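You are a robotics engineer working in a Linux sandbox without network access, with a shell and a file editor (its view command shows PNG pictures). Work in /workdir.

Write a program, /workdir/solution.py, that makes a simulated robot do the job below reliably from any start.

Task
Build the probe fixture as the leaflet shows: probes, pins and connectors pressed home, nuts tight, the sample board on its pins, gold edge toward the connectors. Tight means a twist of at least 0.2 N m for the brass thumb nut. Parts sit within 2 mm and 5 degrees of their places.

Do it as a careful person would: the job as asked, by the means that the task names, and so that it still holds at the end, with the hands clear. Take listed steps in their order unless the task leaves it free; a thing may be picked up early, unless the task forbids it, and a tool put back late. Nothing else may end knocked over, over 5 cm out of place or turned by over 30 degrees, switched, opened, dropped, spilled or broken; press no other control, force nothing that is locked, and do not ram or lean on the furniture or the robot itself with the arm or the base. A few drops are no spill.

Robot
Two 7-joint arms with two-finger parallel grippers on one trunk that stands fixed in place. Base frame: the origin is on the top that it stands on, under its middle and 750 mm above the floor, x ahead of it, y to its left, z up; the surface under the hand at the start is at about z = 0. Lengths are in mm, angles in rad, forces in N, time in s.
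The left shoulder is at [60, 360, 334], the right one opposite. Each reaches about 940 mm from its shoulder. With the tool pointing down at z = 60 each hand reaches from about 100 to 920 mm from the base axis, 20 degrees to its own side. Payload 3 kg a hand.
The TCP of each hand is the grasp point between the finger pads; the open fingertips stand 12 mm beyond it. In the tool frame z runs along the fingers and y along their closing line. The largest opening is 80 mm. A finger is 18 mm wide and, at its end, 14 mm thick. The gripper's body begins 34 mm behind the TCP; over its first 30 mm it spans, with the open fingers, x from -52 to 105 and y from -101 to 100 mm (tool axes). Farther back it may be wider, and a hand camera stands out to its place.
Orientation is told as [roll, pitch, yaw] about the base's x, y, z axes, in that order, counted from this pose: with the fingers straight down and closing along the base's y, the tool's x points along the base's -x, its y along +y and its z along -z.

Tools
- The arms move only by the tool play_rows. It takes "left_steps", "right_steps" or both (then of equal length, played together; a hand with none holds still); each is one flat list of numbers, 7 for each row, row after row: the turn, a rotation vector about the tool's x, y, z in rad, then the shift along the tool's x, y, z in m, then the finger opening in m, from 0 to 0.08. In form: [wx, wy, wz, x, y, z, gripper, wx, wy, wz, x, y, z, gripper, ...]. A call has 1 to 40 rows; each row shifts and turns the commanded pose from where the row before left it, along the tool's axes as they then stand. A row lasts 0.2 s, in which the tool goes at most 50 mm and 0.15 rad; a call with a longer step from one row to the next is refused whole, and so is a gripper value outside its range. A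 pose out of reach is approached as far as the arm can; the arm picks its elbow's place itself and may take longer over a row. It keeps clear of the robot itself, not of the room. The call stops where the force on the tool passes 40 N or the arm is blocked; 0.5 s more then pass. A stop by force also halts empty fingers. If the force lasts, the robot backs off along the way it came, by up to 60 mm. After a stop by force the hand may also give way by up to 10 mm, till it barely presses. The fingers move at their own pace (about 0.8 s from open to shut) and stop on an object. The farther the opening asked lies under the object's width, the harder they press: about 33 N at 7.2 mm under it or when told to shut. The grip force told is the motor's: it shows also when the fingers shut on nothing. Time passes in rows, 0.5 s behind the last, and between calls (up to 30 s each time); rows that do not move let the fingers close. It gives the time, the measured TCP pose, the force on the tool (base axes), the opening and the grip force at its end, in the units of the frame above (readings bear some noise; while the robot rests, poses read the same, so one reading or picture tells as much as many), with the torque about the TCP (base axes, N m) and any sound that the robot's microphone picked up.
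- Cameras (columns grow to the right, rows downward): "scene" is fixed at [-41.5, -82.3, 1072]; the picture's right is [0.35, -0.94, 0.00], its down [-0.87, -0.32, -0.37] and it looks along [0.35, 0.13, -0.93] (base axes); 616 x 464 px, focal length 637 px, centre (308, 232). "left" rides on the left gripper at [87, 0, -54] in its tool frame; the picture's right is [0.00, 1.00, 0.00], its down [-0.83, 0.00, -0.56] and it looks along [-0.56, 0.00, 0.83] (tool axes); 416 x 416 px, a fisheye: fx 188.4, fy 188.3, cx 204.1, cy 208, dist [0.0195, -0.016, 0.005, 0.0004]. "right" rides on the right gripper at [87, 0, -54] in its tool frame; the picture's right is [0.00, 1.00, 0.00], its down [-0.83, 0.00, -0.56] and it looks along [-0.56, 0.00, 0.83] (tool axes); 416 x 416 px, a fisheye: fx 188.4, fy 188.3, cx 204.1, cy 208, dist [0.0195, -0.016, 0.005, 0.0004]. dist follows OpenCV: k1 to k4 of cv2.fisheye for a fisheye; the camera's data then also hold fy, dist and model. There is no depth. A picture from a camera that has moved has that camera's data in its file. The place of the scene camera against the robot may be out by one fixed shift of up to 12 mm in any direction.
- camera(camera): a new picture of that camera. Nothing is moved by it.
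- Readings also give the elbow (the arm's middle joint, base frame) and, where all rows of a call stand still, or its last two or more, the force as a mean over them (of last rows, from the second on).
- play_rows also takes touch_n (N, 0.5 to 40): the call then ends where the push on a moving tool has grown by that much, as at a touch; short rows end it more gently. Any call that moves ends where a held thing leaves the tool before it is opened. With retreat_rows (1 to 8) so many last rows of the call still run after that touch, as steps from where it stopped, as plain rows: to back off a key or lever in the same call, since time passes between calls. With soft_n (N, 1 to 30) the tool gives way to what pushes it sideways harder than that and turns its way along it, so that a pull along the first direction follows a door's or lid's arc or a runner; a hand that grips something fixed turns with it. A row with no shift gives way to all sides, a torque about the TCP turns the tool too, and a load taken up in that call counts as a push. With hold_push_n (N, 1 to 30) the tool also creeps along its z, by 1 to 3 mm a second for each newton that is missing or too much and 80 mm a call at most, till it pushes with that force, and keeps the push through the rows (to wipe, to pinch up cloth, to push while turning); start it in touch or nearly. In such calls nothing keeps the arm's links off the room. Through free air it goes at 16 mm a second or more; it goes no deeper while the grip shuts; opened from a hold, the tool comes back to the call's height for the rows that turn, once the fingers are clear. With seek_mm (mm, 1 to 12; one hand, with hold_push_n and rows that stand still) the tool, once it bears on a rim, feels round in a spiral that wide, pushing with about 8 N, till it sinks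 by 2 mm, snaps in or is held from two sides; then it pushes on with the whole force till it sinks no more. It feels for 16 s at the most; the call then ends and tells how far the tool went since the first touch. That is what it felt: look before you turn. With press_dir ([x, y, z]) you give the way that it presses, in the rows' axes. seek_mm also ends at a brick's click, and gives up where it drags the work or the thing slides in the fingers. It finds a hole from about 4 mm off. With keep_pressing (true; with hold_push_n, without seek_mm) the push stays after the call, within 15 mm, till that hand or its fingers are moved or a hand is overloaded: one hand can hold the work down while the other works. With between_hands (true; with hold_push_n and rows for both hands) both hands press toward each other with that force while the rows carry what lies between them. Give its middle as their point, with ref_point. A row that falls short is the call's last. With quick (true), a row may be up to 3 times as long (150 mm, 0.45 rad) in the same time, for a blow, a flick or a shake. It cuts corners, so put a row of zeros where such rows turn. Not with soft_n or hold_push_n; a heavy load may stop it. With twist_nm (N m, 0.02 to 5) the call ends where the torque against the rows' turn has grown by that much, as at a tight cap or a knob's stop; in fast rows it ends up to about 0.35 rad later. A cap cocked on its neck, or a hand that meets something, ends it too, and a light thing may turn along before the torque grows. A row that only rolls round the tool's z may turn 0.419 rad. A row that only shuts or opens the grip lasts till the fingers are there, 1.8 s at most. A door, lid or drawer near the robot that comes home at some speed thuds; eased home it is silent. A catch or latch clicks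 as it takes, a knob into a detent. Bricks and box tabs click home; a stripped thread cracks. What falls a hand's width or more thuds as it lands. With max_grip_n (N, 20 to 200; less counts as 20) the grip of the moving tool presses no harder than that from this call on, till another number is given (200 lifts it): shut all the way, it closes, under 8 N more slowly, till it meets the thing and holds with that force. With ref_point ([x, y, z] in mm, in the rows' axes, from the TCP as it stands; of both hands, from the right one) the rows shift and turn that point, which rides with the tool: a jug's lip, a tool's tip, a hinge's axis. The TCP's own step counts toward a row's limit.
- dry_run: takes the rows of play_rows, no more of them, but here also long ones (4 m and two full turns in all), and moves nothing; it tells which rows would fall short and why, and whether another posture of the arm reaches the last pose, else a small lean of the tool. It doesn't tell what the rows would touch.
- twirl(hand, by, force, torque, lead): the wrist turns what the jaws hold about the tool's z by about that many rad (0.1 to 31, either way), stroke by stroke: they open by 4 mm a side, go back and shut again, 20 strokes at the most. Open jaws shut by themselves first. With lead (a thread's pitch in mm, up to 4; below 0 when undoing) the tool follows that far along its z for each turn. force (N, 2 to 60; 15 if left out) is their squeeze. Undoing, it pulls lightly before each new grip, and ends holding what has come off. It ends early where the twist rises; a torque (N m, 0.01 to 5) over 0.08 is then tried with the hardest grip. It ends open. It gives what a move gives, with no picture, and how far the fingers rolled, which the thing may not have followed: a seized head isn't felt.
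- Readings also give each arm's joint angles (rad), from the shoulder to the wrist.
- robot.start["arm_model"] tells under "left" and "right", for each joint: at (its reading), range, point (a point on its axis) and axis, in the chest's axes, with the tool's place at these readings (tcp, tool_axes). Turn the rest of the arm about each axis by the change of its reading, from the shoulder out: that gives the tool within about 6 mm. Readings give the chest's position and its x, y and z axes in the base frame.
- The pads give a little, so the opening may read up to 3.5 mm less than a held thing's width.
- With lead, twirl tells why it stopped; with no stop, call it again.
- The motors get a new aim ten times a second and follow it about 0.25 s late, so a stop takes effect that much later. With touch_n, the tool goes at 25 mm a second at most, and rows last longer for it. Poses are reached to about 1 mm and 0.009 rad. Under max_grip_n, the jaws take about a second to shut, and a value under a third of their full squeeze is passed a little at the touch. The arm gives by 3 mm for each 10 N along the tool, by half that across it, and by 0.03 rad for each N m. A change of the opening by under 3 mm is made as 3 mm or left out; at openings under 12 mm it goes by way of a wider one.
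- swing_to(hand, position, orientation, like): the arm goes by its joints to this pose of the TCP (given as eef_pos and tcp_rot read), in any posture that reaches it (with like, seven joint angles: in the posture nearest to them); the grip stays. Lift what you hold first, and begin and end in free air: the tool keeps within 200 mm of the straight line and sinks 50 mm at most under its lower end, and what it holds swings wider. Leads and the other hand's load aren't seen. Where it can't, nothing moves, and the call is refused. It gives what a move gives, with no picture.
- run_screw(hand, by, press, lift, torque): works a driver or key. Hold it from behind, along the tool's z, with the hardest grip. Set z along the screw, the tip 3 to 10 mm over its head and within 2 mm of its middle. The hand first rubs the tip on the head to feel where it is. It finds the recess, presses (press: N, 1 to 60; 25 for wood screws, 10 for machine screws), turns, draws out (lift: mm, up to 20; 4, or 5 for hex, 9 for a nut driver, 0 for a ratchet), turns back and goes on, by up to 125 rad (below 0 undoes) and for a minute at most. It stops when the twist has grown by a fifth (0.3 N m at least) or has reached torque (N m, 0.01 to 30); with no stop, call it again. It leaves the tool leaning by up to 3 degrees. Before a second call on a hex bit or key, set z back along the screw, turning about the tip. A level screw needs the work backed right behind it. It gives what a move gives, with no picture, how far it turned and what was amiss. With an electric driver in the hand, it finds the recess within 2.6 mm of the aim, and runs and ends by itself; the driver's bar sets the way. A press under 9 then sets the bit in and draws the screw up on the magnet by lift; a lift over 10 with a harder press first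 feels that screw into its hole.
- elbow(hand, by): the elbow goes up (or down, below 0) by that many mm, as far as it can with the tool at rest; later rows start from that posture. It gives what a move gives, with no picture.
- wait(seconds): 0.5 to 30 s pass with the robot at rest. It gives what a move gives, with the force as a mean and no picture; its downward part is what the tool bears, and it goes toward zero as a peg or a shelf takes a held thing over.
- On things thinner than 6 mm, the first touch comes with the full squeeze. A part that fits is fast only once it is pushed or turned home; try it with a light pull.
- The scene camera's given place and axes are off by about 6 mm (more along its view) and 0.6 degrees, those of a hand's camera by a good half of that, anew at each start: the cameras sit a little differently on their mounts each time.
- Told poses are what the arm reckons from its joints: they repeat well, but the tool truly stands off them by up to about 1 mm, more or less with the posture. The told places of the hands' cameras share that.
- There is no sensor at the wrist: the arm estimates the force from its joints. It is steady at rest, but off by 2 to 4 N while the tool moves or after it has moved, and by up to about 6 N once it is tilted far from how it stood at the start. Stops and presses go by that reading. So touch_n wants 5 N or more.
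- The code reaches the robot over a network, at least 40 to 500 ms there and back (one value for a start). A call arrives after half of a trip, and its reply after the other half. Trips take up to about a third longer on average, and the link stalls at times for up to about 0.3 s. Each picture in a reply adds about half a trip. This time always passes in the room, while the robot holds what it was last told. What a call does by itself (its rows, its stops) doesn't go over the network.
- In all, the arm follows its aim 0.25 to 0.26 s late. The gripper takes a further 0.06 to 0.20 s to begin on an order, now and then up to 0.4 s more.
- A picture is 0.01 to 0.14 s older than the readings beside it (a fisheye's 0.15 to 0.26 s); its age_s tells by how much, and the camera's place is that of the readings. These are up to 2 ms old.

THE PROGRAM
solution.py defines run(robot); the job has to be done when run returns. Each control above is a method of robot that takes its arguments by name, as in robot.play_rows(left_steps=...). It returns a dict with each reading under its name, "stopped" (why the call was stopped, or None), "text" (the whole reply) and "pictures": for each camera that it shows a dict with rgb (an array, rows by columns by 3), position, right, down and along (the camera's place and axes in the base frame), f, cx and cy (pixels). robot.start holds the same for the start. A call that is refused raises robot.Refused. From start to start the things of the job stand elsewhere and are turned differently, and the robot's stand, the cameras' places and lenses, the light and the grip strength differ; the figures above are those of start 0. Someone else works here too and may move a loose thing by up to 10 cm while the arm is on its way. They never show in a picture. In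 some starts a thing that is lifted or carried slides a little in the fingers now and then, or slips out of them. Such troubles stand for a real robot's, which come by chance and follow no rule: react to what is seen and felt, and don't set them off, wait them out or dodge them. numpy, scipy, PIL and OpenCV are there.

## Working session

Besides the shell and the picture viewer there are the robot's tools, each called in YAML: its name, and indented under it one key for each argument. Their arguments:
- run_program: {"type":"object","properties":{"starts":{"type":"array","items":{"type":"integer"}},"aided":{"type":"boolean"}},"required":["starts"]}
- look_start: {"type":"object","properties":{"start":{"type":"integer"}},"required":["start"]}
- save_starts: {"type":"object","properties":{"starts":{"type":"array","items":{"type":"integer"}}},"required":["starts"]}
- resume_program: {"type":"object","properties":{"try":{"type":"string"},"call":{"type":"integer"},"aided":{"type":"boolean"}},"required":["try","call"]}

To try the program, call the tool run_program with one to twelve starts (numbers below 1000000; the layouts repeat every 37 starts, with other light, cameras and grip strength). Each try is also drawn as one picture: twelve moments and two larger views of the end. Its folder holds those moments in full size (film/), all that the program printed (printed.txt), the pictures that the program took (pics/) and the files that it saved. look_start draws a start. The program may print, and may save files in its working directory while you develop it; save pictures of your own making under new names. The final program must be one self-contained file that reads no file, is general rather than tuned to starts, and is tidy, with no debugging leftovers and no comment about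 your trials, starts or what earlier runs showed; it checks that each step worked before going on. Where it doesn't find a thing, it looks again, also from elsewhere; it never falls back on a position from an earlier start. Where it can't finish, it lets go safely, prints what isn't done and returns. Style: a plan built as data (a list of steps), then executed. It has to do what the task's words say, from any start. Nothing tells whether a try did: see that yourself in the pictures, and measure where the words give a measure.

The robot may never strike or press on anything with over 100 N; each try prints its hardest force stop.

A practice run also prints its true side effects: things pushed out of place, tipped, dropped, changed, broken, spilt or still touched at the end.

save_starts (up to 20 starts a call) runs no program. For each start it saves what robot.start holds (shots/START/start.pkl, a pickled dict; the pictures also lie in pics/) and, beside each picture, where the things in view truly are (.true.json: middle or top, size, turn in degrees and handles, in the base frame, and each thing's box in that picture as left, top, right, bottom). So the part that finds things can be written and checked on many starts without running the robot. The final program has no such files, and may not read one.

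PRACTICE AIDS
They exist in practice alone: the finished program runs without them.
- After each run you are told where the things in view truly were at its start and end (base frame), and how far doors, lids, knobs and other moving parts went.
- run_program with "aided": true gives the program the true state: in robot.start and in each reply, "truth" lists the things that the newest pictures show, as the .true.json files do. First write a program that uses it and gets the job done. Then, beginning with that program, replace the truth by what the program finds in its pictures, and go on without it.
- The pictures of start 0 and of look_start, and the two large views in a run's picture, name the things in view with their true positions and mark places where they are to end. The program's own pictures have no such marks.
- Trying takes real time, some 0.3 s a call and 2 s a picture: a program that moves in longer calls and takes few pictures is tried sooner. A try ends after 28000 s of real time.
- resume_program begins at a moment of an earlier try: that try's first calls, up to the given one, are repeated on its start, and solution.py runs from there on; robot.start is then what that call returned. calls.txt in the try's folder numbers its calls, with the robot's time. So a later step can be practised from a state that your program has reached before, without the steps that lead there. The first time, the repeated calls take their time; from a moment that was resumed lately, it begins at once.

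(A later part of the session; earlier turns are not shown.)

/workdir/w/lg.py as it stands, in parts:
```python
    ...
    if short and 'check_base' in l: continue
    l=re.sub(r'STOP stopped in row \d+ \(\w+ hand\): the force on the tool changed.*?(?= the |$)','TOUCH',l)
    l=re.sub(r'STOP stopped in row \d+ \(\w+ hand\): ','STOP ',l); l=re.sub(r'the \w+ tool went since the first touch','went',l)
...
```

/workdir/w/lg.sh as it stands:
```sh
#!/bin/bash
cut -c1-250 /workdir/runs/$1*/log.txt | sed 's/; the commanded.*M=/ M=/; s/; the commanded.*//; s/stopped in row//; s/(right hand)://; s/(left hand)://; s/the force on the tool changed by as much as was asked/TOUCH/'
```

```bash
cd /workdir; sed -n '/STEP 16/,/STEP 18/p' runs/023_start0/log.txt | cut -c1-215 | sed 's/stopped in row/row/; s/(left hand)//; s/(right hand)//' | grep -v " l 1r  \| r 1r  "
```

```text
== STEP 16 the nut at (-86, -18) after call 379 at 704s
WAY 1.0 nut (328.8,-156.5,15.6) t0.0 y-0.5 | l c0.2 g0.0 w25 t0 z23 play13 | l c0.8 g0.0 w25 t0 z85 play7 
  #381 709s l swing_to {'hand': 'left', 'position': [324.1, 65.4, 160.0], 'orientation': [0.009000000000000008, -0.006999999999999673, 0.13800000000000004], 'like': [0.8402723438375026, -0.199, 0.0, 2.726, 0.3, 0.55
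  #383 714s l 21r  (328.4,-155.9,78.3) (0.00,0.00,-1.84) F (-1,-1,-0) Mz-0.04 o37.7 g0 q7 -0.50 q3 0.38 
  #384 714s camera left shot 4
   grasp: nut 0.73 (328.0,-156.2,15.5) t0.1 y-104.5 TRUE (330,-106,15) t0 y-92
  #385 716s l 2r  (327.7,-156.0,56.2) (0.00,0.00,-1.83) F (-0,1,-2) Mz0.09 o37.7 g0 q7 -0.47 q3 0.35 
  #386 718s l 5r {'touch_n': 6} (327.6,-156.2,23.5) (0.00,0.00,-1.83) F (-1,0,-0) Mz-0.05 o37.7 g0 q7 -0.45 q3 0.31 
  #388 722s l 4r  (327.9,-156.0,53.4) (0.00,0.00,-1.83) F (-0,2,-2) Mz-0.01 o25.2 g33 q7 -0.47 q3 0.35 
  #390 726s l 18r  (398.3,159.3,160.2) (0.00,-0.00,-0.38) F (-1,-0,-1) Mz0.01 o25.2 g33 q7 0.12 q3 0.22 
  #391 726s camera left shot 5
HOLD (398.3,159.3,152.3) t0.2 y-21.9 tcp in part (-0.0,0.1,15.6) lean (-0.0,0.0) best 0.47
   check_base: base 0.58 (316.0,129.5,41.3) t0.0 y-171.8 TRUE (316,130,40) t0 y-172
  #392 729s l 3r  (398.6,159.4,104.4) (0.00,-0.00,-0.38) F (0,1,-2) Mz0.05 o25.2 g33 q7 0.18 q3 0.22 
  #393 729s camera left shot 6
HOLD (398.6,159.3,96.5) t0.2 y-21.9 tcp in part (-0.0,0.1,15.6) lean (0.0,-0.0) best 0.47
   check_base: base 0.56 (316.2,129.2,41.5) t0.0 y-171.9 TRUE (316,130,40) t0 y-172
  #394 731s l 3r  (399.3,158.8,98.5) (0.00,-0.00,-0.38) F (-0,-1,-0) Mz-0.03 o25.2 g33 q7 0.20 q3 0.21 
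  #395 733s l 8r {'touch_n': 6} (399.3,159.2,92.8) (0.00,-0.00,-0.38) F (-2,0,1) Mz-0.01 o25.2 g33 q7 0.21 q3 0.21 STOP row 7 : the force on the tool changed 
  #396 738s l 8r {'hold_push_n': 6, 'seek_mm': 3} (399.3,159.2,92.8) (0.00,-0.00,-0.38) F (-1,-0,0) Mz0.00 o25.2 g33 q7 0.21 q3 0.21 STOP row 8 : it sank and bears again, or is the left tool we
  #397 741s l 9r  (398.2,159.6,92.5) (0.01,-0.01,2.71) F (-4,2,1) Mz0.00 o25.2 g33 q7 -2.92 q3 0.58 
  #399 744s l 4r  (399.2,159.4,142.3) (0.01,-0.00,2.69) F (-1,-1,-1) Mz-0.10 o32.0 g0 q7 -3.15 q3 0.64 
  #400 744s camera left shot 7
   check_base: base 0.55 (316.7,129.5,41.7) t0.0 y-172.0 TRUE (316,130,40) t0 y-172
   check_seat: nut 0.67 (399.5,159.3,84.9) t0.1 y-22.0
   check_seat: nut 0.67 (399.7,159.2,85.3) t0.2 y-22.0
   check_seat: nut 0.16 (399.1,159.1,93.9) t0.0 y-22.0
  #402 748s l swing_to {'hand': 'left', 'position': [399.32975711000114, 159.05120871484715, 160.0], 'orientation': [0.0029999999999998916, -0.0020000000000000018, 2.6991853071795866], 'like': [0.5350957208757112, -
  #404 756s l 33r  (399.0,159.6,123.4) (0.00,-0.00,0.26) F (1,-0,1) Mz0.00 o35.0 g0 q7 0.79 q3 0.51 
  #405 756s camera left shot 8
   check_base: base 0.58 (316.3,129.5,41.3) t0.0 y-171.8 TRUE (316,130,40) t0 y-172
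  #406 759s l 5r {'touch_n': 6} (398.2,158.9,92.1) (0.00,-0.00,0.26) F (0,0,-0) Mz-0.02 o35.0 g0 q7 0.91 q3 0.46 
  #407 761s l 4r  (399.2,159.4,92.3) (0.00,-0.00,0.26) F (1,0,-0) Mz0.00 o35.0 g0 q7 0.91 q3 0.46 
  #409 764s l 9r {'twist_nm': 0.3} (398.2,159.1,91.7) (-0.00,-0.00,-2.95) F (-4,-0,0) Mz-0.04 o24.5 g33 q7 -2.09 q3 0.93 
  #410 768s l 11r  (399.4,160.0,91.8) (0.00,-0.00,0.26) F (-0,1,-2) Mz0.06 o34.7 g0 q7 0.91 q3 0.42 
  #412 772s l 9r {'twist_nm': 0.3} (398.0,159.4,91.4) (-0.00,-0.00,-2.94) F (-3,-1,6) Mz0.00 o24.5 g33 q7 -2.10 q3 0.91 
  #413 775s l 11r  (398.6,159.2,91.1) (0.00,-0.00,0.26) F (1,1,-0) Mz0.08 o34.7 g0 q7 0.91 q3 0.41 
  #415 779s l 9r {'twist_nm': 0.3} (398.6,159.3,90.7) (0.00,-0.00,-2.94) F (-1,2,4) Mz-0.15 o24.8 g33 q7 -2.10 q3 0.89 
  #416 783s l 11r  (399.2,159.8,89.6) (-0.00,-0.00,0.27) F (-1,0,-1) Mz-0.05 o34.7 g0 q7 0.90 q3 0.39 
  #418 787s l 9r {'twist_nm': 0.3} (398.0,159.0,88.8) (0.00,-0.00,-2.94) F (-4,0,0) Mz0.00 o25.2 g33 q7 -2.10 q3 0.87 
  #419 790s l 11r  (399.6,159.2,89.3) (0.00,-0.00,0.26) F (-0,0,-2) Mz0.00 o35.0 g0 q7 0.90 q3 0.36 
  #421 794s l 9r {'twist_nm': 0.3} (398.2,159.0,88.6) (0.00,-0.00,-2.95) F (-3,-1,2) Mz-0.01 o25.2 g33 q7 -2.11 q3 0.86 
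  #422 797s l 11r  (399.2,160.1,88.9) (-0.00,-0.00,0.27) F (-0,-0,-1) Mz-0.03 o35.0 g0 q7 0.91 q3 0.35 
  #424 801s l 9r {'twist_nm': 0.3} (398.1,159.2,88.2) (0.00,0.00,-2.94) F (-5,1,6) Mz0.01 o25.2 g33 q7 -2.09 q3 0.85 
  #425 805s l 11r  (399.0,159.9,86.9) (0.00,0.00,0.27) F (-1,-1,-1) Mz0.04 o35.4 g0 q7 0.90 q3 0.35 
  #427 809s l 9r {'twist_nm': 0.3} (398.5,159.5,87.4) (0.00,-0.00,-2.94) F (-3,-0,6) Mz-0.15 o25.2 g33 q7 -2.09 q3 0.84 
  #428 813s l 11r  (399.3,159.7,86.9) (0.00,0.00,0.27) F (-2,1,-0) Mz0.03 o35.0 g0 q7 0.90 q3 0.33 
  #430 817s l 9r {'twist_nm': 0.3} (398.1,159.3,86.1) (0.00,-0.00,-2.95) F (-2,-1,0) Mz0.04 o24.8 g33 q7 -2.10 q3 0.83 
  #431 820s l 11r  (398.6,159.5,86.1) (0.00,-0.01,0.26) F (-2,0,-2) Mz-0.10 o35.0 g0 q7 0.90 q3 0.31 
  #433 825s l 9r {'twist_nm': 0.3} (398.5,159.4,85.5) (0.00,0.00,-2.94) F (0,-1,2) Mz0.11 o24.5 g33 q7 -2.07 q3 0.82 
  #434 828s l 11r  (398.3,159.6,85.4) (-0.00,-0.00,0.26) F (0,0,-1) Mz0.10 o34.7 g0 q7 0.90 q3 0.31 
  #436 832s l 9r {'twist_nm': 0.3} (398.9,159.6,84.9) (-0.00,0.00,-2.94) F (-2,3,4) Mz0.00 o24.5 g33 q7 -2.07 q3 0.81 
  #437 835s l 11r  (399.3,160.1,84.5) (0.00,-0.00,0.26) F (-0,1,-1) Mz-0.08 o34.7 g0 q7 0.90 q3 0.29 
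  #439 839s l 9r {'twist_nm': 0.3} (398.9,159.9,83.9) (-0.00,-0.00,-2.60) F (-1,0,0) Mz-0.02 o24.8 g33 q7 -1.77 q3 0.75 STOP row 8 : the torque grew by the amount 
  #440 843s l 11r  (398.7,159.1,85.1) (-0.00,-0.00,0.27) F (-0,0,-1) Mz-0.01 o34.7 g0 q7 0.90 q3 0.30 
  #442 846s l 7r {'twist_nm': 0.23} (398.8,159.9,84.8) (-0.00,0.00,0.04) F (0,-0,-1) Mz-0.18 o24.5 g33 q7 0.67 q3 0.33 STOP row 3 : the torque grew by the amount 
  #443 847s l 4r  (399.0,159.8,84.9) (-0.00,0.00,-0.25) F (1,0,-1) Mz0.34 o25.2 g32 q7 0.40 q3 0.37 
  #445 850s l 4r  (398.4,160.0,135.2) (-0.00,0.00,-0.26) F (-1,-0,-1) Mz0.01 o32.0 g0 q7 0.23 q3 0.43 
  #446 850s camera left shot 9
   check_base: base 0.60 (316.2,129.7,41.3) t0.0 y-171.8 TRUE (316,130,40) t0 y-172
   check_seat: nut 0.55 (398.8,159.6,77.4) t0.1 y-171.8
   check_seat: nut 0.55 (398.5,159.6,77.8) t0.2 y-171.8
   check_seat: nut 0.16 (398.7,159.5,84.3) t0.0 y-171.8
== STEP 17 the nut at (86, 58) after call 446 at 850s
WAY 1.0 nut (332.5,-56.7,16.3) t0.0 y-6.5 | l c0.2 g0.0 w25 t0 z24 play13 | l c0.8 g0.0 w25 t0 z85 play7 
  #448 856s l 19r  (333.0,-57.3,79.0) (0.00,0.00,-1.94) F (-1,1,1) Mz-0.11 o38.1 g0 q7 -0.66 q3 0.47 
  #449 856s camera left shot 10
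   grasp: nut 0.73 (331.5,-55.8,16.3) t0.1 y-111.5 TRUE (332,-56,15) t0 y-92
  #450 858s l 2r  (333.2,-55.9,57.1) (0.00,0.00,-1.94) F (0,-0,-0) Mz-0.05 o38.1 g0 q7 -0.62 q3 0.42 
  #451 861s l 5r {'touch_n': 6} (331.9,-55.9,23.6) (0.00,0.00,-1.94) F (-1,-0,1) Mz0.02 o38.1 g0 q7 -0.56 q3 0.35 
  #453 864s l 5r  (332.3,-55.7,53.9) (0.00,0.00,-1.94) F (-0,1,-2) Mz-0.13 o25.2 g33 q7 -0.61 q3 0.42 
  #455 868s l 15r  (239.3,59.7,159.6) (-0.00,0.00,-0.90) F (0,0,-1) Mz0.03 o25.2 g33 q7 -0.12 q3 0.66 
  #456 868s camera left shot 11
HOLD (239.3,59.6,152.1) t0.3 y-51.6 tcp in part (-0.2,0.0,15.2) lean (-0.0,-0.0) best 0.57
   check_base: base 0.58 (315.4,130.5,41.6) t0.0 y-171.7 TRUE (316,130,40) t0 y-172
  #457 870s l 3r  (238.2,60.3,103.7) (-0.00,0.00,-0.90) F (-1,1,-1) Mz0.06 o25.2 g33 q7 0.04 q3 0.74 
  #458 870s camera left shot 12
HOLD (238.2,60.1,96.0) t0.3 y-51.6 tcp in part (-0.1,0.1,15.4) lean (-0.0,0.0) best 0.51
   check_base: base 0.54 (315.1,130.2,42.1) t0.0 y-171.6 TRUE (316,130,40) t0 y-172
  #459 872s l 3r  (237.5,60.2,98.1) (-0.00,0.00,-0.89) F (-1,1,-1) Mz0.03 o25.2 g33 q7 0.08 q3 0.75 
  #460 874s l 7r {'touch_n': 6} (238.1,61.2,92.9) (-0.00,0.00,-0.89) F (-1,1,-0) Mz-0.01 o25.2 g33 q7 0.13 q3 0.74 STOP row 7 : the force on the tool changed 
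  #461 884s l 8r {'hold_push_n': 6, 'seek_mm': 3} (234.6,64.5,91.9) (-0.01,0.01,-0.92) F (-1,2,4) Mz-0.15 o25.2 g33 q7 0.08 q3 0.78 STOP row 8 : the force on the tool passed i the left tool wen
  #462 885s l 3r  (234.1,64.0,100.0) (-0.00,0.01,-0.92) F (0,0,-1) Mz-0.07 o25.2 g33 q7 0.02 q3 0.78 
  #463 886s l 2r  (238.0,60.5,104.3) (0.00,0.00,-0.90) F (1,1,-2) Mz-0.12 o25.2 g33 q7 0.04 q3 0.78 
  #464 886s camera left shot 13
HOLD (238.1,60.2,97.2) t0.2 y-51.3 tcp in part (-0.3,0.1,14.8) lean (-0.0,0.0) best 0.51
   check_base: base 0.22 (314.3,131.0,41.0) t0.0 y-171.7 TRUE (313,133,40) t0 y-174
  #465 888s l 3r  (237.6,61.5,96.5) (0.00,0.00,-0.90) F (1,0,0) Mz0.09 o25.2 g33 q7 0.11 q3 0.79 
  #466 890s l 7r {'touch_n': 6} (237.5,61.5,94.5) (0.00,0.00,-0.90) F (0,-1,2) Mz0.16 o25.2 g32 q7 0.13 q3 0.79 STOP row 4 : the force on the tool changed 
  #467 902s l 8r {'hold_push_n': 6, 'seek_mm': 4} (234.1,64.5,92.1) (0.00,-0.00,-0.93) F (-1,-1,0) Mz0.04 o24.5 g33 q7 0.09 q3 0.79 STOP row 8 : it sank and bears again, or is the left tool wen
  #468 903s l 2r  (234.2,65.0,99.0) (0.00,-0.00,-0.93) F (1,0,-2) Mz-0.04 o24.5 g33 q7 0.02 q3 0.79 
  #469 904s l 2r  (237.3,61.9,102.8) (0.00,-0.00,-0.90) F (0,-0,-1) Mz-0.04 o24.5 g33 q7 0.04 q3 0.79 
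  #470 904s camera left shot 14
HOLD (237.3,61.8,95.1) t0.2 y-51.7 tcp in part (-0.1,0.1,15.4) lean (-0.0,-0.0) best 0.54
   check_base: base 0.21 (313.5,131.6,40.9) t0.0 y-171.8 TRUE (312,134,40) t0 y-174
  #471 906s l 3r  (236.3,61.4,97.4) (0.00,-0.00,-0.90) F (0,-0,1) Mz-0.03 o24.5 g33 q7 0.08 q3 0.80 
  #472 908s l 7r {'touch_n': 6} (237.0,61.7,94.6) (0.00,-0.00,-0.90) F (-1,-0,2) Mz0.01 o24.5 g32 q7 0.11 q3 0.80 STOP row 5 : the force on the tool changed 
  #473 924s l 8r {'hold_push_n': 6, 'seek_mm': 6} (230.2,69.0,91.6) (-0.00,0.00,-0.93) F (-1,0,2) Mz0.12 o24.5 g33 q7 0.05 q3 0.81 STOP row 8 : the force on the tool passed i the left tool went
  #474 925s l 2r  (230.6,68.7,99.8) (-0.00,0.00,-0.93) F (-1,0,-1) Mz-0.01 o24.5 g33 q7 -0.03 q3 0.81 
DO set_down
  #475 926s l 2r  (229.7,68.0,159.9) (-0.00,0.00,-0.93) F (-0,0,-2) Mz0.07 o24.5 g33 q7 -0.20 q3 0.70 
  #476 928s l swing_to {'hand': 'left', 'position': [230.05634832267788, 68.71269664535575, 159.97126966453558], 'orientation': [-0.0020000000000000573, 0.0, -0.9340000000000002], 'like': [1.0426653419557614, -0.358
  #478 934s l 22r  (142.3,-11.5,65.8) (0.00,0.00,-3.03) F (-0,-0,-1) Mz0.11 o24.5 g33 q7 -1.61 q3 0.11 
  #479 938s l 19r {'touch_n': 6} (142.2,-11.8,15.3) (0.00,0.00,-3.03) F (-1,-0,-1) Mz0.06 o24.5 g33 q7 -1.54 q3 0.03 STOP row 19 : the force on the tool changed
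  #481 942s l 4r  (142.6,-11.4,65.4) (0.00,0.00,-3.02) F (-1,1,-1) Mz-0.06 o31.6 g0 q7 -1.59 q3 0.13 
MISHAP the nut didn't go home
DO hunt
  #483 945s l 9r  (132.1,-11.3,110.1) (-0.00,0.00,3.14) F (-0,-0,-1) Mz0.00 o79.9 g0 q7 -1.76 q3 0.22 
  #484 945s camera left shot 15
  #486 951s l 22r  (146.9,-20.0,110.3) (0.00,0.00,-1.05) F (-1,-0,-0) Mz0.05 o79.9 g0 q7 0.33 q3 0.48 
  #487 951s camera left shot 16
NOTE nut 0.71 (143.5,-11.3,7.8) t0.0 y40.4 TRUE (144,-11,8) t0 y-144
WAY 0.9 nut (143.5,-11.3,7.8) t0.0 y40.4 | l c0.1 g0.0 w25 t0 z16 play13 | l c0.8 g0.0 w25 t0 z84 play7 
  #489 958s l 21r  (143.7,-11.2,70.8) (0.00,-0.00,-2.96) F (-1,1,-1) Mz0.06 o38.4 g0 q7 -1.53 q3 0.20 
  #490 958s camera left shot 17
   grasp: nut 0.71 (143.6,-11.4,7.9) t0.2 y-170.1 TRUE (144,-11,8) t0 y-144
  #491 960s l 2r  (143.5,-11.1,48.8) (0.00,-0.00,-2.97) F (1,2,-1) Mz0.07 o38.4 g0 q7 -1.48 q3 0.14 
  #492 962s l 5r {'touch_n': 6} (143.3,-10.8,16.2) (0.00,-0.00,-2.97) F (1,2,1) Mz0.05 o38.4 g0 q7 -1.43 q3 0.06 
  #494 965s l 4r  (144.0,-10.6,45.9) (0.00,-0.00,-2.97) F (-2,0,-1) Mz0.03 o24.8 g33 q7 -1.46 q3 0.15 
  #496 970s l 22r  (236.5,62.0,159.6) (-0.00,-0.00,-0.90) F (-0,-1,-1) Mz0.02 o24.8 g33 q7 -0.01 q3 0.37 
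  #497 970s camera left shot 18
HOLD (236.4,62.1,151.6) t0.2 y-51.7 tcp in part (0.2,0.0,15.7) lean (-0.0,-0.0) best 0.58
   check_base: base 0.11 (312.6,131.8,41.1) t0.0 y-171.4 TRUE (310,136,40) t0 y-176
MISHAP the base isn't where it was
DO hunt
  #498 978s l 29r  (259.8,740.3,339.5) (-0.00,0.00,-0.00) F (1,1,-2) Mz-0.04 o24.8 g33 q7 -0.83 q3 -0.68 
  #500 986s r 32r  (306.8,125.5,146.8) (-0.00,0.00,0.52) F (2,0,2) Mz-0.12 o79.6 g0 q7 0.98 q3 0.94 
  #501 986s camera right shot 19
  #503 990s r swing_to {'hand': 'right', 'position': [306.2891638768894, 125.62175203749516, 160.0], 'orientation': [0.0, 0.0, 0.5235987755982988], 'like': [1.1012689206017912, 0.438, 0.0, 2.211, -0.539, 0.752, 0.57
  #505 995s r 17r  (318.9,122.4,149.5) (-0.00,0.00,2.10) F (2,1,2) Mz-0.02 o79.6 g0 q7 -0.85 q3 0.49 
  #506 995s camera right shot 20
NOTE base 0.62 (310.5,136.1,39.9) t0.0 y-176.1 TRUE (310,136,40) t0 y-176
  #507 1004s cpu2 r 32r  (260.2,-740.3,340.0) (0.00,-0.00,0.00) F (2,1,0) Mz-0.14 o79.6 g0 q7 -0.93 q3 -0.44 
  #509 1008s l swing_to {'hand': 'left', 'position': [260.0, 740.2, 340.1], 'orientation': [0.0, 0.0, 0.0], 'like': [-1.0863183977578734, -0.471, -0.0, 2.423, -0.321, 1.119, -1.086318397757874]} (260.1,740.0,339.5) 
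  #511 1014s l 28r  (228.3,72.4,160.0) (0.00,0.00,-0.98) F (-0,-0,-0) Mz-0.03 o24.5 g33 q7 -0.38 q3 0.95 
  #512 1014s camera left shot 21
HOLD (228.2,72.5,152.1) t0.2 y-56.0 TRUE (229,73,151) t0 y-29 tcp in part (0.2,0.1,15.6) lean (0.0,-0.0) best 0.61
   check_base: base 0.55 (308.6,136.5,41.6) t0.0 y-175.8 TRUE (310,136,40) t0 y-176
  #513 1016s l 3r  (227.4,72.2,104.7) (0.00,0.00,-0.98) F (0,1,-2) Mz0.01 o24.5 g33 q7 -0.26 q3 1.15 
  #514 1016s camera left shot 22
HOLD (227.2,72.3,96.8) t0.2 y-56.1 TRUE (228,73,96) t1 y-29 tcp in part (0.1,0.2,15.6) lean (0.0,-0.0) best 0.57
   check_base: base 0.54 (308.4,136.2,42.1) t0.0 y-175.7 TRUE (310,136,40) t0 y-176
  #515 1018s l 3r  (227.3,71.9,98.7) (0.00,0.00,-0.97) F (0,0,-0) Mz0.05 o24.5 g33 q7 -0.20 q3 1.20 
  #516 1021s l 7r {'touch_n': 6} (227.2,72.3,92.9) (0.00,0.00,-0.97) F (-1,2,0) Mz-0.17 o24.5 g33 q7 -0.14 q3 1.25 STOP row 7 : the force on the tool changed 
  #517 1023s l 8r {'hold_push_n': 6, 'seek_mm': 3} (225.9,73.6,91.6) (0.00,0.01,-0.98) F (-1,4,4) Mz-0.06 o24.8 g33 q7 -0.14 q3 1.25 STOP row 6 : the force on the tool passed i the left tool we
  #518 1024s l 9r  (225.4,73.9,91.6) (0.00,0.01,-1.29) F (-1,1,1) Mz-0.07 o24.5 g33 q7 -0.42 q3 1.18 STOP row 3 : the force on the tool passed i
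MISHAP the left arm was stopped on its way
  #519 1025s l 2r  (225.6,73.7,159.4) (0.00,0.00,-1.29) F (1,-0,-1) Mz-0.03 o34.7 g0 q7 -0.68 q3 0.92 
  #520 1027s l swing_to {'hand': 'left', 'position': [225.4, 73.9, 160.0], 'orientation': [0.002000000000000113, 0.0050000000000001155, -1.2879999999999998], 'like': [1.0469235343154089, -0.445, 0.0, 2.902, 0.625, 0
  #522 1031s l 15r  (225.8,74.1,122.1) (0.00,-0.00,0.00) F (-2,-0,-0) Mz-0.03 o34.7 g0 q7 0.81 q3 0.70 
  #523 1031s camera left shot 23
   check_base: base 0.38 (307.3,138.3,41.9) t0.0 y-176.4 TRUE (308,138,40) t0 y-177
  #524 1034s l 4r {'touch_n': 6} (224.9,75.1,92.7) (0.00,-0.00,0.00) F (-0,0,-0) Mz0.08 o34.7 g0 q7 0.95 q3 0.76 
  #525 1036s l 4r  (224.9,75.0,92.8) (0.00,-0.00,0.00) F (-0,0,-0) Mz0.08 o34.7 g0 q7 0.95 q3 0.76 
  #527 1040s l 9r {'twist_nm': 0.3} (224.0,75.8,91.9) (0.00,-0.00,3.08) F (-4,3,2) Mz0.02 o25.2 g33 q7 -2.23 q3 0.47 
  #528 1043s l 11r  (224.9,75.3,92.4) (0.00,-0.00,0.00) F (-2,0,-2) Mz-0.05 o35.4 g0 q7 0.96 q3 0.70 
  #530 1047s l 9r {'twist_nm': 0.3} (223.7,75.5,91.4) (0.00,-0.00,3.08) F (-5,2,3) Mz0.05 o25.2 g33 q7 -2.22 q3 0.45 
  #531 1051s l 11r  (225.2,74.6,91.6) (0.00,-0.00,0.00) F (0,2,-0) Mz0.04 o35.0 g0 q7 0.98 q3 0.66 
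  #533 1055s l 9r {'twist_nm': 0.3} (223.8,75.8,90.5) (0.00,-0.00,3.07) F (-5,1,2) Mz-0.09 o24.8 g33 q7 -2.21 q3 0.44 
  #534 1059s l 11r  (224.5,75.4,90.2) (0.00,-0.00,0.00) F (-1,-2,-1) Mz-0.02 o35.0 g0 q7 0.99 q3 0.63 
  #536 1063s l 9r {'twist_nm': 0.3} (224.0,75.5,89.6) (0.00,-0.00,3.08) F (-6,0,2) Mz0.03 o24.5 g33 q7 -2.20 q3 0.44 
  #537 1067s l 11r  (225.2,75.2,90.0) (0.00,0.00,0.00) F (-1,1,-1) Mz0.00 o34.7 g0 q7 0.98 q3 0.61 
  #539 1070s l 9r {'twist_nm': 0.3} (224.1,75.5,89.2) (-0.00,0.00,3.08) F (-4,3,0) Mz-0.04 o24.5 g33 q7 -2.19 q3 0.43 
  #540 1074s l 11r  (225.2,74.8,89.3) (-0.00,0.00,-0.00) F (0,1,-1) Mz0.04 o34.7 g0 q7 0.98 q3 0.59 
  #542 1078s l 9r {'twist_nm': 0.3} (223.9,75.6,88.4) (-0.00,-0.00,3.08) F (-5,4,2) Mz0.02 o24.5 g33 q7 -2.20 q3 0.43 
  #543 1082s l 11r  (224.6,75.3,88.5) (0.00,-0.00,0.00) F (0,-1,-1) Mz0.05 o34.7 g0 q7 1.01 q3 0.57 
  #545 1086s l 9r {'twist_nm': 0.3} (224.2,75.5,87.9) (0.00,-0.00,3.08) F (-5,3,6) Mz0.07 o24.8 g33 q7 -2.19 q3 0.45 
  #546 1090s l 11r  (224.9,75.0,87.5) (0.00,0.00,0.00) F (1,1,-0) Mz-0.04 o34.7 g0 q7 1.00 q3 0.56 
  #548 1094s l 9r {'twist_nm': 0.3} (224.3,75.6,86.9) (0.00,0.00,3.07) F (-6,2,3) Mz-0.04 o25.2 g33 q7 -2.18 q3 0.46 
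  #549 1098s l 11r  (225.1,75.2,86.8) (0.00,0.00,0.00) F (-1,0,-0) Mz-0.02 o35.0 g0 q7 1.02 q3 0.55 
  #551 1102s l 9r {'twist_nm': 0.3} (223.6,75.8,86.4) (0.00,0.00,3.08) F (-7,1,3) Mz0.06 o25.2 g33 q7 -2.18 q3 0.47 
  #552 1106s l 11r  (225.2,75.2,86.0) (0.00,-0.00,0.00) F (0,-1,0) Mz-0.04 o35.4 g0 q7 1.03 q3 0.54 
  #554 1110s l 9r {'twist_nm': 0.3} (223.8,76.0,85.3) (0.00,-0.00,3.08) F (-4,3,1) Mz0.08 o25.2 g33 q7 -2.18 q3 0.48 
  #555 1113s l 11r  (224.7,75.5,85.2) (0.00,-0.00,0.00) F (0,-1,-1) Mz-0.02 o35.4 g0 q7 1.04 q3 0.53 
  #557 1118s l 9r {'twist_nm': 0.3} (224.1,75.7,84.6) (-0.00,0.00,3.08) F (-6,1,-1) Mz-0.02 o25.2 g33 q7 -2.16 q3 0.49 
  #558 1121s l 11r  (224.8,75.2,85.1) (-0.00,0.00,0.00) F (-1,-0,-0) Mz0.12 o35.0 g0 q7 1.02 q3 0.54 
  #560 1125s l 9r {'twist_nm': 0.3} (224.9,75.6,84.6) (-0.00,0.00,3.09) F (2,2,-0) Mz-0.11 o24.8 g33 q7 -2.15 q3 0.49 
  #561 1128s l 11r  (224.7,75.5,85.0) (0.00,-0.00,0.00) F (-1,0,-1) Mz-0.03 o34.7 g0 q7 1.05 q3 0.54 
  #563 1133s l 9r {'twist_nm': 0.3} (224.5,75.6,84.7) (-0.00,-0.00,-2.88) F (-1,2,-0) Mz0.02 o24.8 g33 q7 -1.85 q3 0.50 STOP row 8 : the torque grew by the amount 
  #564 1137s l 11r  (225.1,75.2,85.8) (0.00,0.00,0.01) F (-1,0,-0) Mz0.10 o34.7 g0 q7 1.03 q3 0.55 
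  #566 1141s l 7r {'twist_nm': 0.23} (225.5,74.7,85.7) (-0.00,0.00,-0.59) F (-3,-0,2) Mz0.08 o24.8 g33 q7 0.43 q3 0.54 
  #567 1144s l 11r  (225.5,75.0,85.9) (0.00,0.00,0.01) F (1,-1,-2) Mz-0.06 o35.0 g0 q7 1.03 q3 0.55 
  #569 1147s l 9r {'twist_nm': 0.3} (225.9,74.8,85.7) (0.00,0.00,-0.34) F (4,1,-2) Mz0.02 o24.8 g33 q7 0.69 q3 0.54 STOP row 3 : the torque grew by the amount 
  #570 1149s l 4r  (224.8,75.5,85.7) (0.00,0.00,-0.01) F (0,0,-2) Mz-0.06 o35.0 g0 q7 1.01 q3 0.55 
  #572 1151s l 7r {'twist_nm': 0.23} (224.7,75.3,85.6) (0.00,0.00,-0.13) F (-2,1,2) Mz-0.14 o24.8 g33 q7 0.89 q3 0.55 STOP row 3 : the torque grew by the amount 
  #573 1153s l 4r  (225.0,75.0,85.6) (0.00,0.00,-0.42) F (1,-1,-1) Mz0.11 o25.2 g34 q7 0.61 q3 0.54 
  #575 1156s l 4r  (224.8,75.8,136.2) (0.00,0.00,-0.42) F (0,0,-2) Mz-0.06 o32.0 g0 q7 0.42 q3 0.51 
  #576 1156s camera left shot 24
   check_base: base 0.56 (306.6,138.3,41.6) t0.0 y-177.0 TRUE (307,138,40) t0 y-177
   check_seat: nut 0.57 (223.6,75.5,77.6) t0.1 y-177.0 TRUE (224,76,76) t0 y-72
   check_seat: nut 0.56 (223.4,75.6,78.1) t0.1 y-177.0 TRUE (224,76,76) t0 y-72
   check_seat: nut 0.16 (223.8,75.8,85.6) t0.0 y-177.0 TRUE (224,76,76) t0 y-72
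== STEP 18 the nut at (86, -18) after call 576 at 1156s
```

```bash
cd /workdir; sed -n '/STEP 18/,$p' runs/023_start0/log.txt | cut -c1-215 | sed 's/stopped in row/row/; s/(left hand)//; s/(right hand)//' | grep -v " l 1r  \| r 1r  \| 11r  \|camera" | awk '/twist_nm.: 0.3/ && !/STOP/ {n++; next} {if(n) print "   ... " n " strokes"; n=0; print}'; grep -c crack runs/023_start0/log.txt
```

```text
== STEP 18 the nut at (86, -18) after call 576 at 1156s
WAY 1.6 nut (330.2,-106.6,15.5) t0.0 y-2.3 | r c0.6 g0.0 w25 t0 z23 play13 | r c1.0 g0.0 w25 t0 z85 play7 
  #577 1164s l 28r  (256.4,740.4,340.0) (0.01,0.00,0.00) F (-0,-0,-1) Mz0.01 o32.0 g0 q7 -0.83 q3 -0.66 
  #579 1171s r 28r  (330.7,-106.3,79.1) (0.00,-0.00,1.53) F (3,0,2) Mz-0.07 o38.8 g0 q7 -0.69 q3 0.29 
   grasp: nut 0.69 (330.7,-106.8,15.7) t0.2 y87.9
  #581 1173s r 2r  (331.1,-107.2,57.1) (0.00,-0.00,1.53) F (2,1,3) Mz-0.11 o38.8 g0 q7 -0.61 q3 0.22 
  #582 1175s r 5r {'touch_n': 6} (331.4,-106.9,24.0) (0.00,-0.00,1.54) F (3,1,1) Mz-0.11 o38.8 g0 q7 -0.48 q3 0.10 
  #584 1178s r 4r  (331.1,-107.1,53.9) (0.00,-0.00,1.54) F (3,0,-0) Mz-0.22 o24.5 g33 q7 -0.56 q3 0.25 
  #586 1183s r 18r  (220.5,151.5,160.0) (0.00,0.00,2.93) F (3,0,1) Mz-0.09 o24.5 g33 q7 -1.46 q3 0.64 
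HOLD (220.6,151.5,151.6) t0.3 y167.7 TRUE (224,76,76) t0 y-72 tcp in part (0.1,0.1,16.1) lean (-0.0,-0.0) best 0.64
   check_base: base 0.59 (308.3,137.9,41.2) t0.0 y-177.4 TRUE (307,138,40) t0 y-177
  #588 1185s r 3r  (221.9,151.3,104.5) (0.00,0.00,2.93) F (1,0,1) Mz-0.09 o24.5 g33 q7 -1.37 q3 0.56 
HOLD (222.0,151.4,96.1) t0.2 y167.7 TRUE (224,76,76) t0 y-72 tcp in part (0.1,0.1,16.1) lean (-0.0,0.0) best 0.42
   check_base: base 0.52 (307.8,137.9,41.3) t0.0 y-177.3 TRUE (307,138,40) t0 y-177
  #590 1187s r 3r  (222.0,151.5,99.1) (0.00,0.00,2.93) F (3,-0,1) Mz-0.04 o24.5 g33 q7 -1.36 q3 0.55 
  #591 1189s r 7r {'touch_n': 6} (221.7,151.2,93.1) (0.00,0.00,2.93) F (0,-1,2) Mz-0.04 o24.5 g33 q7 -1.35 q3 0.54 STOP row 7 : the force on the tool changed
  #592 1194s r 8r {'hold_push_n': 6, 'seek_mm': 3} (221.7,151.2,93.1) (0.00,0.00,2.93) F (1,-1,2) Mz-0.04 o24.5 g33 q7 -1.35 q3 0.54 STOP row 8 : it sank and bears again, or i the right tool w
  #593 1196s r 9r  (221.6,151.3,92.6) (0.00,0.00,-0.07) F (-1,-3,2) Mz-0.07 o24.5 g33 q7 1.34 q3 0.03 
  #595 1200s r 4r  (222.1,151.1,142.4) (0.00,0.00,-0.07) F (2,0,-1) Mz-0.21 o31.6 g0 q7 1.35 q3 0.04 
   check_base: base 0.56 (308.3,137.4,41.4) t0.0 y-177.2 TRUE (307,138,40) t0 y-177
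   check_seat: nut 0.57 (221.4,151.0,84.6) t0.1 y167.8 TRUE (221,152,83) t0 y176
   check_seat: nut 0.58 (221.2,151.0,85.0) t0.1 y167.8 TRUE (221,152,83) t0 y176
   check_seat: nut 0.19 (221.6,151.3,92.7) t0.0 y167.8 TRUE (221,152,83) t0 y176
  #598 1208s r 32r  (221.7,151.3,122.0) (0.00,0.00,-2.62) F (3,0,1) Mz-0.15 o34.7 g0 q7 -2.20 q3 0.48 
   check_base: base 0.63 (307.8,137.5,40.9) t0.0 y-177.2 TRUE (307,138,40) t0 y-177
  #600 1211s r 5r {'touch_n': 6} (221.5,151.1,92.1) (0.00,0.00,-2.62) F (2,0,2) Mz-0.04 o34.7 g0 q7 -2.15 q3 0.44 
  #601 1213s r 4r  (221.5,151.1,92.2) (0.00,0.00,-2.62) F (2,0,2) Mz-0.04 o34.7 g0 q7 -2.15 q3 0.44 
   ... 11 strokes
  #636 1296s r 9r {'twist_nm': 0.3} (222.2,151.6,84.2) (0.00,0.00,-2.72) F (2,2,1) Mz-0.07 o24.8 g33 q7 -2.04 q3 0.43 STOP row 2 : the torque grew by the amount
  #637 1297s r 4r  (220.3,150.9,84.0) (0.00,0.00,-2.62) F (3,0,-0) Mz-0.14 o34.7 g0 q7 -2.12 q3 0.45 
  #639 1300s r 7r {'twist_nm': 0.23} (220.6,150.8,84.0) (0.00,0.00,-2.72) F (3,-0,1) Mz-0.28 o24.5 g32 q7 -2.04 q3 0.43 STOP row 3 : the torque grew by the amount
  #640 1301s r 4r  (220.4,151.0,84.0) (0.00,0.00,-3.01) F (3,2,0) Mz0.00 o25.2 g33 q7 -1.78 q3 0.39 
  #642 1305s r 4r  (220.3,150.6,134.1) (0.00,0.00,-3.01) F (1,1,-0) Mz-0.20 o32.3 g0 q7 -1.84 q3 0.46 
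   check_base: base 0.60 (308.0,138.2,41.2) t0.0 y-177.2 TRUE (307,138,40) t0 y-177
   check_seat: nut 0.50 (221.4,151.5,76.7) t0.1 y-177.2 TRUE (224,76,76) t0 y-72
   check_seat: nut 0.52 (221.6,151.5,77.1) t0.2 y-177.2 TRUE (224,76,76) t0 y-72
   check_seat: nut 0.14 (221.0,152.0,85.5) t0.1 y-177.2 TRUE (224,76,76) t0 y-72
== STEP 19 the nut at (-86, 58) after call 643 at 1305s
WAY 1.6 nut (327.4,-206.8,15.8) t0.0 y-1.2 | l c0.6 g0.0 w25 t0 z24 play13 | l c1.0 g0.0 w25 t0 z85 play7 
  #644 1314s r 36r  (263.4,-739.7,340.3) (0.00,-0.00,0.00) F (1,1,1) Mz-0.13 o32.3 g0 q7 -0.95 q3 -0.38 
  #646 1317s l swing_to {'hand': 'left', 'position': [257.19846124189877, 740.3556410421168, 340.0221794789416], 'orientation': [0.0, 0.0, 0.0], 'like': [-1.0922765647337203, -0.475, -0.0, 2.431, -0.319, 1.112, -1.0
  #648 1325s l 35r  (327.0,-207.1,78.2) (0.00,-0.00,-1.60) F (0,0,-0) Mz0.01 o38.1 g0 q7 -0.02 q3 0.71 
   grasp: nut 0.69 (326.2,-206.5,15.8) t0.0 y-92.0 TRUE (224,76,76) t0 y-72
  #650 1327s l 2r  (326.6,-206.8,55.9) (0.00,-0.00,-1.60) F (1,-0,-0) Mz0.05 o38.1 g0 q7 -0.01 q3 0.70 
  #651 1329s l 5r {'touch_n': 6} (326.7,-206.8,23.7) (0.00,-0.00,-1.60) F (0,-1,-2) Mz0.02 o38.1 g0 q7 0.02 q3 0.65 
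  #653 1332s l 5r  (326.5,-206.7,53.1) (0.00,-0.00,-1.60) F (1,0,-1) Mz-0.05 o24.5 g33 q7 -0.01 q3 0.69 
  #654 1334s l 3r  (327.0,-206.8,160.2) (0.00,-0.00,-1.60) F (1,-0,-1) Mz0.04 o24.5 g34 q7 -0.09 q3 0.85 
  #655 1336s l swing_to {'hand': 'left', 'position': [326.28533832779567, -206.48880574627344, 160.01995325359985], 'orientation': [-0.0002109043960945023, -0.000500561428498969, -1.6061206068012517], 'like': [1.131
  #657 1340s l 12r  (396.8,84.3,159.5) (-0.00,0.00,-0.74) F (-1,-2,-0) Mz-0.06 o24.5 g33 q7 -0.06 q3 0.13 
HOLD (396.5,84.5,151.6) t0.1 y-42.3 TRUE (224,76,76) t0 y-72 tcp in part (0.4,0.0,15.6) lean (-0.0,-0.0) best 0.60
   check_base: base 0.59 (307.0,137.6,41.5) t0.0 y-177.0 TRUE (307,138,40) t0 y-177
  #659 1342s l 3r  (396.6,83.5,104.2) (-0.00,0.00,-0.74) F (-1,0,-1) Mz-0.04 o24.5 g33 q7 -0.02 q3 0.12 
HOLD (396.3,83.7,96.3) t0.1 y-42.3 TRUE (224,76,76) t0 y-72 tcp in part (0.4,0.1,15.6) lean (-0.0,-0.0) best 0.38
   check_base: base 0.58 (307.6,137.6,41.6) t0.0 y-177.1 TRUE (307,138,40) t0 y-177
  #661 1344s l 3r  (396.7,83.3,97.8) (-0.00,0.00,-0.74) F (-1,-1,-0) Mz0.02 o24.5 g33 q7 -0.02 q3 0.12 
  #662 1346s l 8r {'touch_n': 6} (396.5,83.7,92.9) (0.00,0.00,-0.74) F (-0,-0,-0) Mz-0.01 o24.5 g33 q7 -0.01 q3 0.12 STOP row 7 : the force on the tool changed 
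  #663 1351s l 8r {'hold_push_n': 6, 'seek_mm': 3} (396.5,83.7,92.9) (0.00,-0.00,-0.73) F (-0,-0,-0) Mz-0.06 o24.5 g33 q7 0.00 q3 0.12 STOP row 8 : it sank and bears again, or is the left tool 
  #664 1354s l 9r  (395.7,84.4,92.3) (0.00,-0.00,2.56) F (-2,1,-0) Mz-0.04 o24.5 g33 q7 -2.79 q3 0.59 
  #666 1357s l 4r  (395.5,83.1,141.8) (0.00,-0.00,2.56) F (1,-1,-1) Mz-0.16 o31.6 g0 q7 -3.00 q3 0.72 
   check_base: base 0.51 (307.7,137.7,41.6) t0.0 y-177.4 TRUE (307,138,40) t0 y-177
   check_seat: nut 0.60 (396.4,83.7,84.7) t0.0 y-42.4
   check_seat: nut 0.61 (396.6,83.6,85.0) t0.0 y-42.4
   check_seat: nut 0.17 (396.1,83.7,93.4) t0.0 y-42.4
  #669 1362s l swing_to {'hand': 'left', 'position': [395.83198602897545, 83.75773058416286, 160.0], 'orientation': [0.0, -0.0040000000000000036, 2.556185307179587], 'like': [0.6887021155641402, -0.024, 0.0, 2.611, 
  #671 1369s l 32r  (395.3,83.8,123.0) (-0.00,0.00,0.00) F (-0,1,0) Mz-0.07 o34.7 g0 q7 0.74 q3 0.36 
   check_base: base 0.60 (307.4,137.5,41.7) t0.0 y-177.0 TRUE (307,138,40) t0 y-177
  #673 1372s l 4r {'touch_n': 6} (396.0,84.0,92.5) (-0.00,0.00,-0.00) F (-1,0,-1) Mz0.06 o34.7 g0 q7 0.80 q3 0.33 
  #674 1374s l 4r  (395.9,84.0,92.5) (-0.00,0.00,-0.00) F (-1,0,-1) Mz0.06 o34.7 g0 q7 0.80 q3 0.33 
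   ... 11 strokes
  #709 1458s l 9r {'twist_nm': 0.3} (396.8,84.3,84.7) (0.00,-0.00,-0.10) F (-0,1,-0) Mz0.10 o24.8 g33 q7 0.70 q3 0.23 STOP row 2 : the torque grew by the amount 
  #710 1460s l 4r  (396.2,84.2,85.1) (0.00,-0.00,-0.01) F (0,0,-0) Mz-0.01 o34.7 g0 q7 0.78 q3 0.22 
  #712 1462s l 7r {'twist_nm': 0.23} (396.7,84.4,85.0) (0.00,-0.00,-0.08) F (-0,-2,-2) Mz-0.06 o24.8 g33 q7 0.71 q3 0.23 STOP row 3 : the torque grew by the amount 
  #713 1464s l 4r  (396.9,84.2,85.1) (0.00,-0.00,-0.37) F (-1,-2,1) Mz0.09 o25.2 g33 q7 0.44 q3 0.28 
  #715 1467s l 4r  (396.6,84.4,135.2) (0.00,-0.00,-0.37) F (1,-1,-1) Mz0.03 o32.0 g0 q7 0.34 q3 0.33 
   check_base: base 0.64 (307.3,137.8,41.9) t0.0 y-176.9 TRUE (308,138,40) t0 y-177
   check_seat: nut 0.55 (396.2,84.2,77.4) t0.1 y-177.0 TRUE (225,76,76) t0 y-72
   check_seat: nut 0.54 (396.0,84.2,77.9) t0.1 y-176.9 TRUE (225,76,76) t0 y-72
   check_seat: nut 0.20 (396.5,84.2,86.9) t0.0 y-176.9 TRUE (225,76,76) t0 y-72
== STEP 20 the board at (0, 20) after call 716 at 1467s
WAY 2.4 board (332.9,310.2,27.5) t0.0 y5.8 | r c0.9 g0.8 w28 t0 z37 play13 | r c0.8 g0.8 w28 t0 z102 play7 
  #717 1474s l 25r  (258.0,740.2,340.1) (0.00,-0.00,0.00) F (-1,-0,-0) Mz0.00 o32.0 g0 q7 -0.84 q3 -0.64 
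  #719 1483s r 38r  (330.7,314.6,92.1) (0.00,0.01,-3.04) F (1,2,0) Mz-0.24 o41.1 g0 q7 -1.81 q3 0.46 
   grasp: board 0.68 (332.9,310.6,27.9) t0.2 y5.5 TRUE (332,311,28) t0 y6
  #721 1485s r 2r  (332.2,314.3,69.7) (0.00,0.01,-3.04) F (2,-0,0) Mz-0.18 o41.1 g0 q7 -1.81 q3 0.45 
  #722 1487s r 5r {'touch_n': 6} (332.1,314.2,37.1) (0.00,0.01,-3.04) F (3,-0,3) Mz-0.25 o41.1 g0 q7 -1.80 q3 0.43 
  #724 1490s r 5r  (332.5,315.0,66.9) (0.01,0.00,-3.04) F (2,0,1) Mz-0.36 o27.2 g33 q7 -1.82 q3 0.45 
  #726 1498s r 30r  (316.5,-15.7,160.1) (0.00,-0.01,0.06) F (3,2,1) Mz-0.24 o27.2 g33 q7 0.87 q3 0.16 
HOLD (316.1,-11.7,150.9) t0.0 y-176.9 TRUE (315,-11,150) t0 y-177 tcp in part (-0.2,4.0,18.3) lean (0.0,0.3) best 0.58
   check_base: base 0.61 (307.8,137.7,41.3) t0.0 y-177.0 TRUE (308,138,40) t0 y-177
  #728 1500s r 4r  (309.4,113.1,159.5) (0.00,-0.01,0.05) F (2,-0,0) Mz-0.17 o27.2 g33 q7 1.08 q3 0.17 
  #729 1502s r 3r  (309.4,113.4,121.4) (0.00,-0.01,0.05) F (1,0,0) Mz-0.02 o27.2 g33 q7 1.10 q3 0.16 
HOLD (309.0,117.5,112.3) t0.2 y-176.9 TRUE (308,118,112) t0 y-177 tcp in part (-0.3,4.1,18.3) lean (0.1,0.2) best 0.58
  #731 1504s r 3r  (309.6,113.6,115.8) (0.00,-0.01,0.05) F (2,-0,0) Mz-0.06 o27.2 g33 q7 1.11 q3 0.15 
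  #732 1507s r 9r {'touch_n': 6} (309.7,113.6,101.7) (0.00,-0.01,0.05) F (1,1,2) Mz-0.06 o27.2 g33 q7 1.11 q3 0.15 
  #734 1510s r 4r  (309.3,113.3,151.9) (0.00,-0.01,0.05) F (0,-0,0) Mz-0.25 o34.0 g0 q7 1.09 q3 0.17 
   check_base: base 0.57 (308.3,137.7,41.5) t0.0 y-177.1 TRUE (308,138,40) t0 y-177
   check_seat: board 0.68 (309.1,117.5,92.4) t0.2 y-177.2 TRUE (308,118,92) t0 y-177
   check_seat: board 0.69 (309.1,117.5,92.5) t0.2 y-177.2 TRUE (308,118,92) t0 y-177
   check_seat: board 0.22 (308.7,117.2,99.9) t0.5 y-178.0 TRUE (308,118,92) t0 y-177
  #736 1518s r 32r  (262.5,-739.8,340.8) (-0.00,-0.01,0.00) F (1,1,1) Mz-0.22 o34.0 g0 q7 -0.59 q3 -0.98 
END at 1518s, 736 calls, 41 shots, cpu 22
0
```

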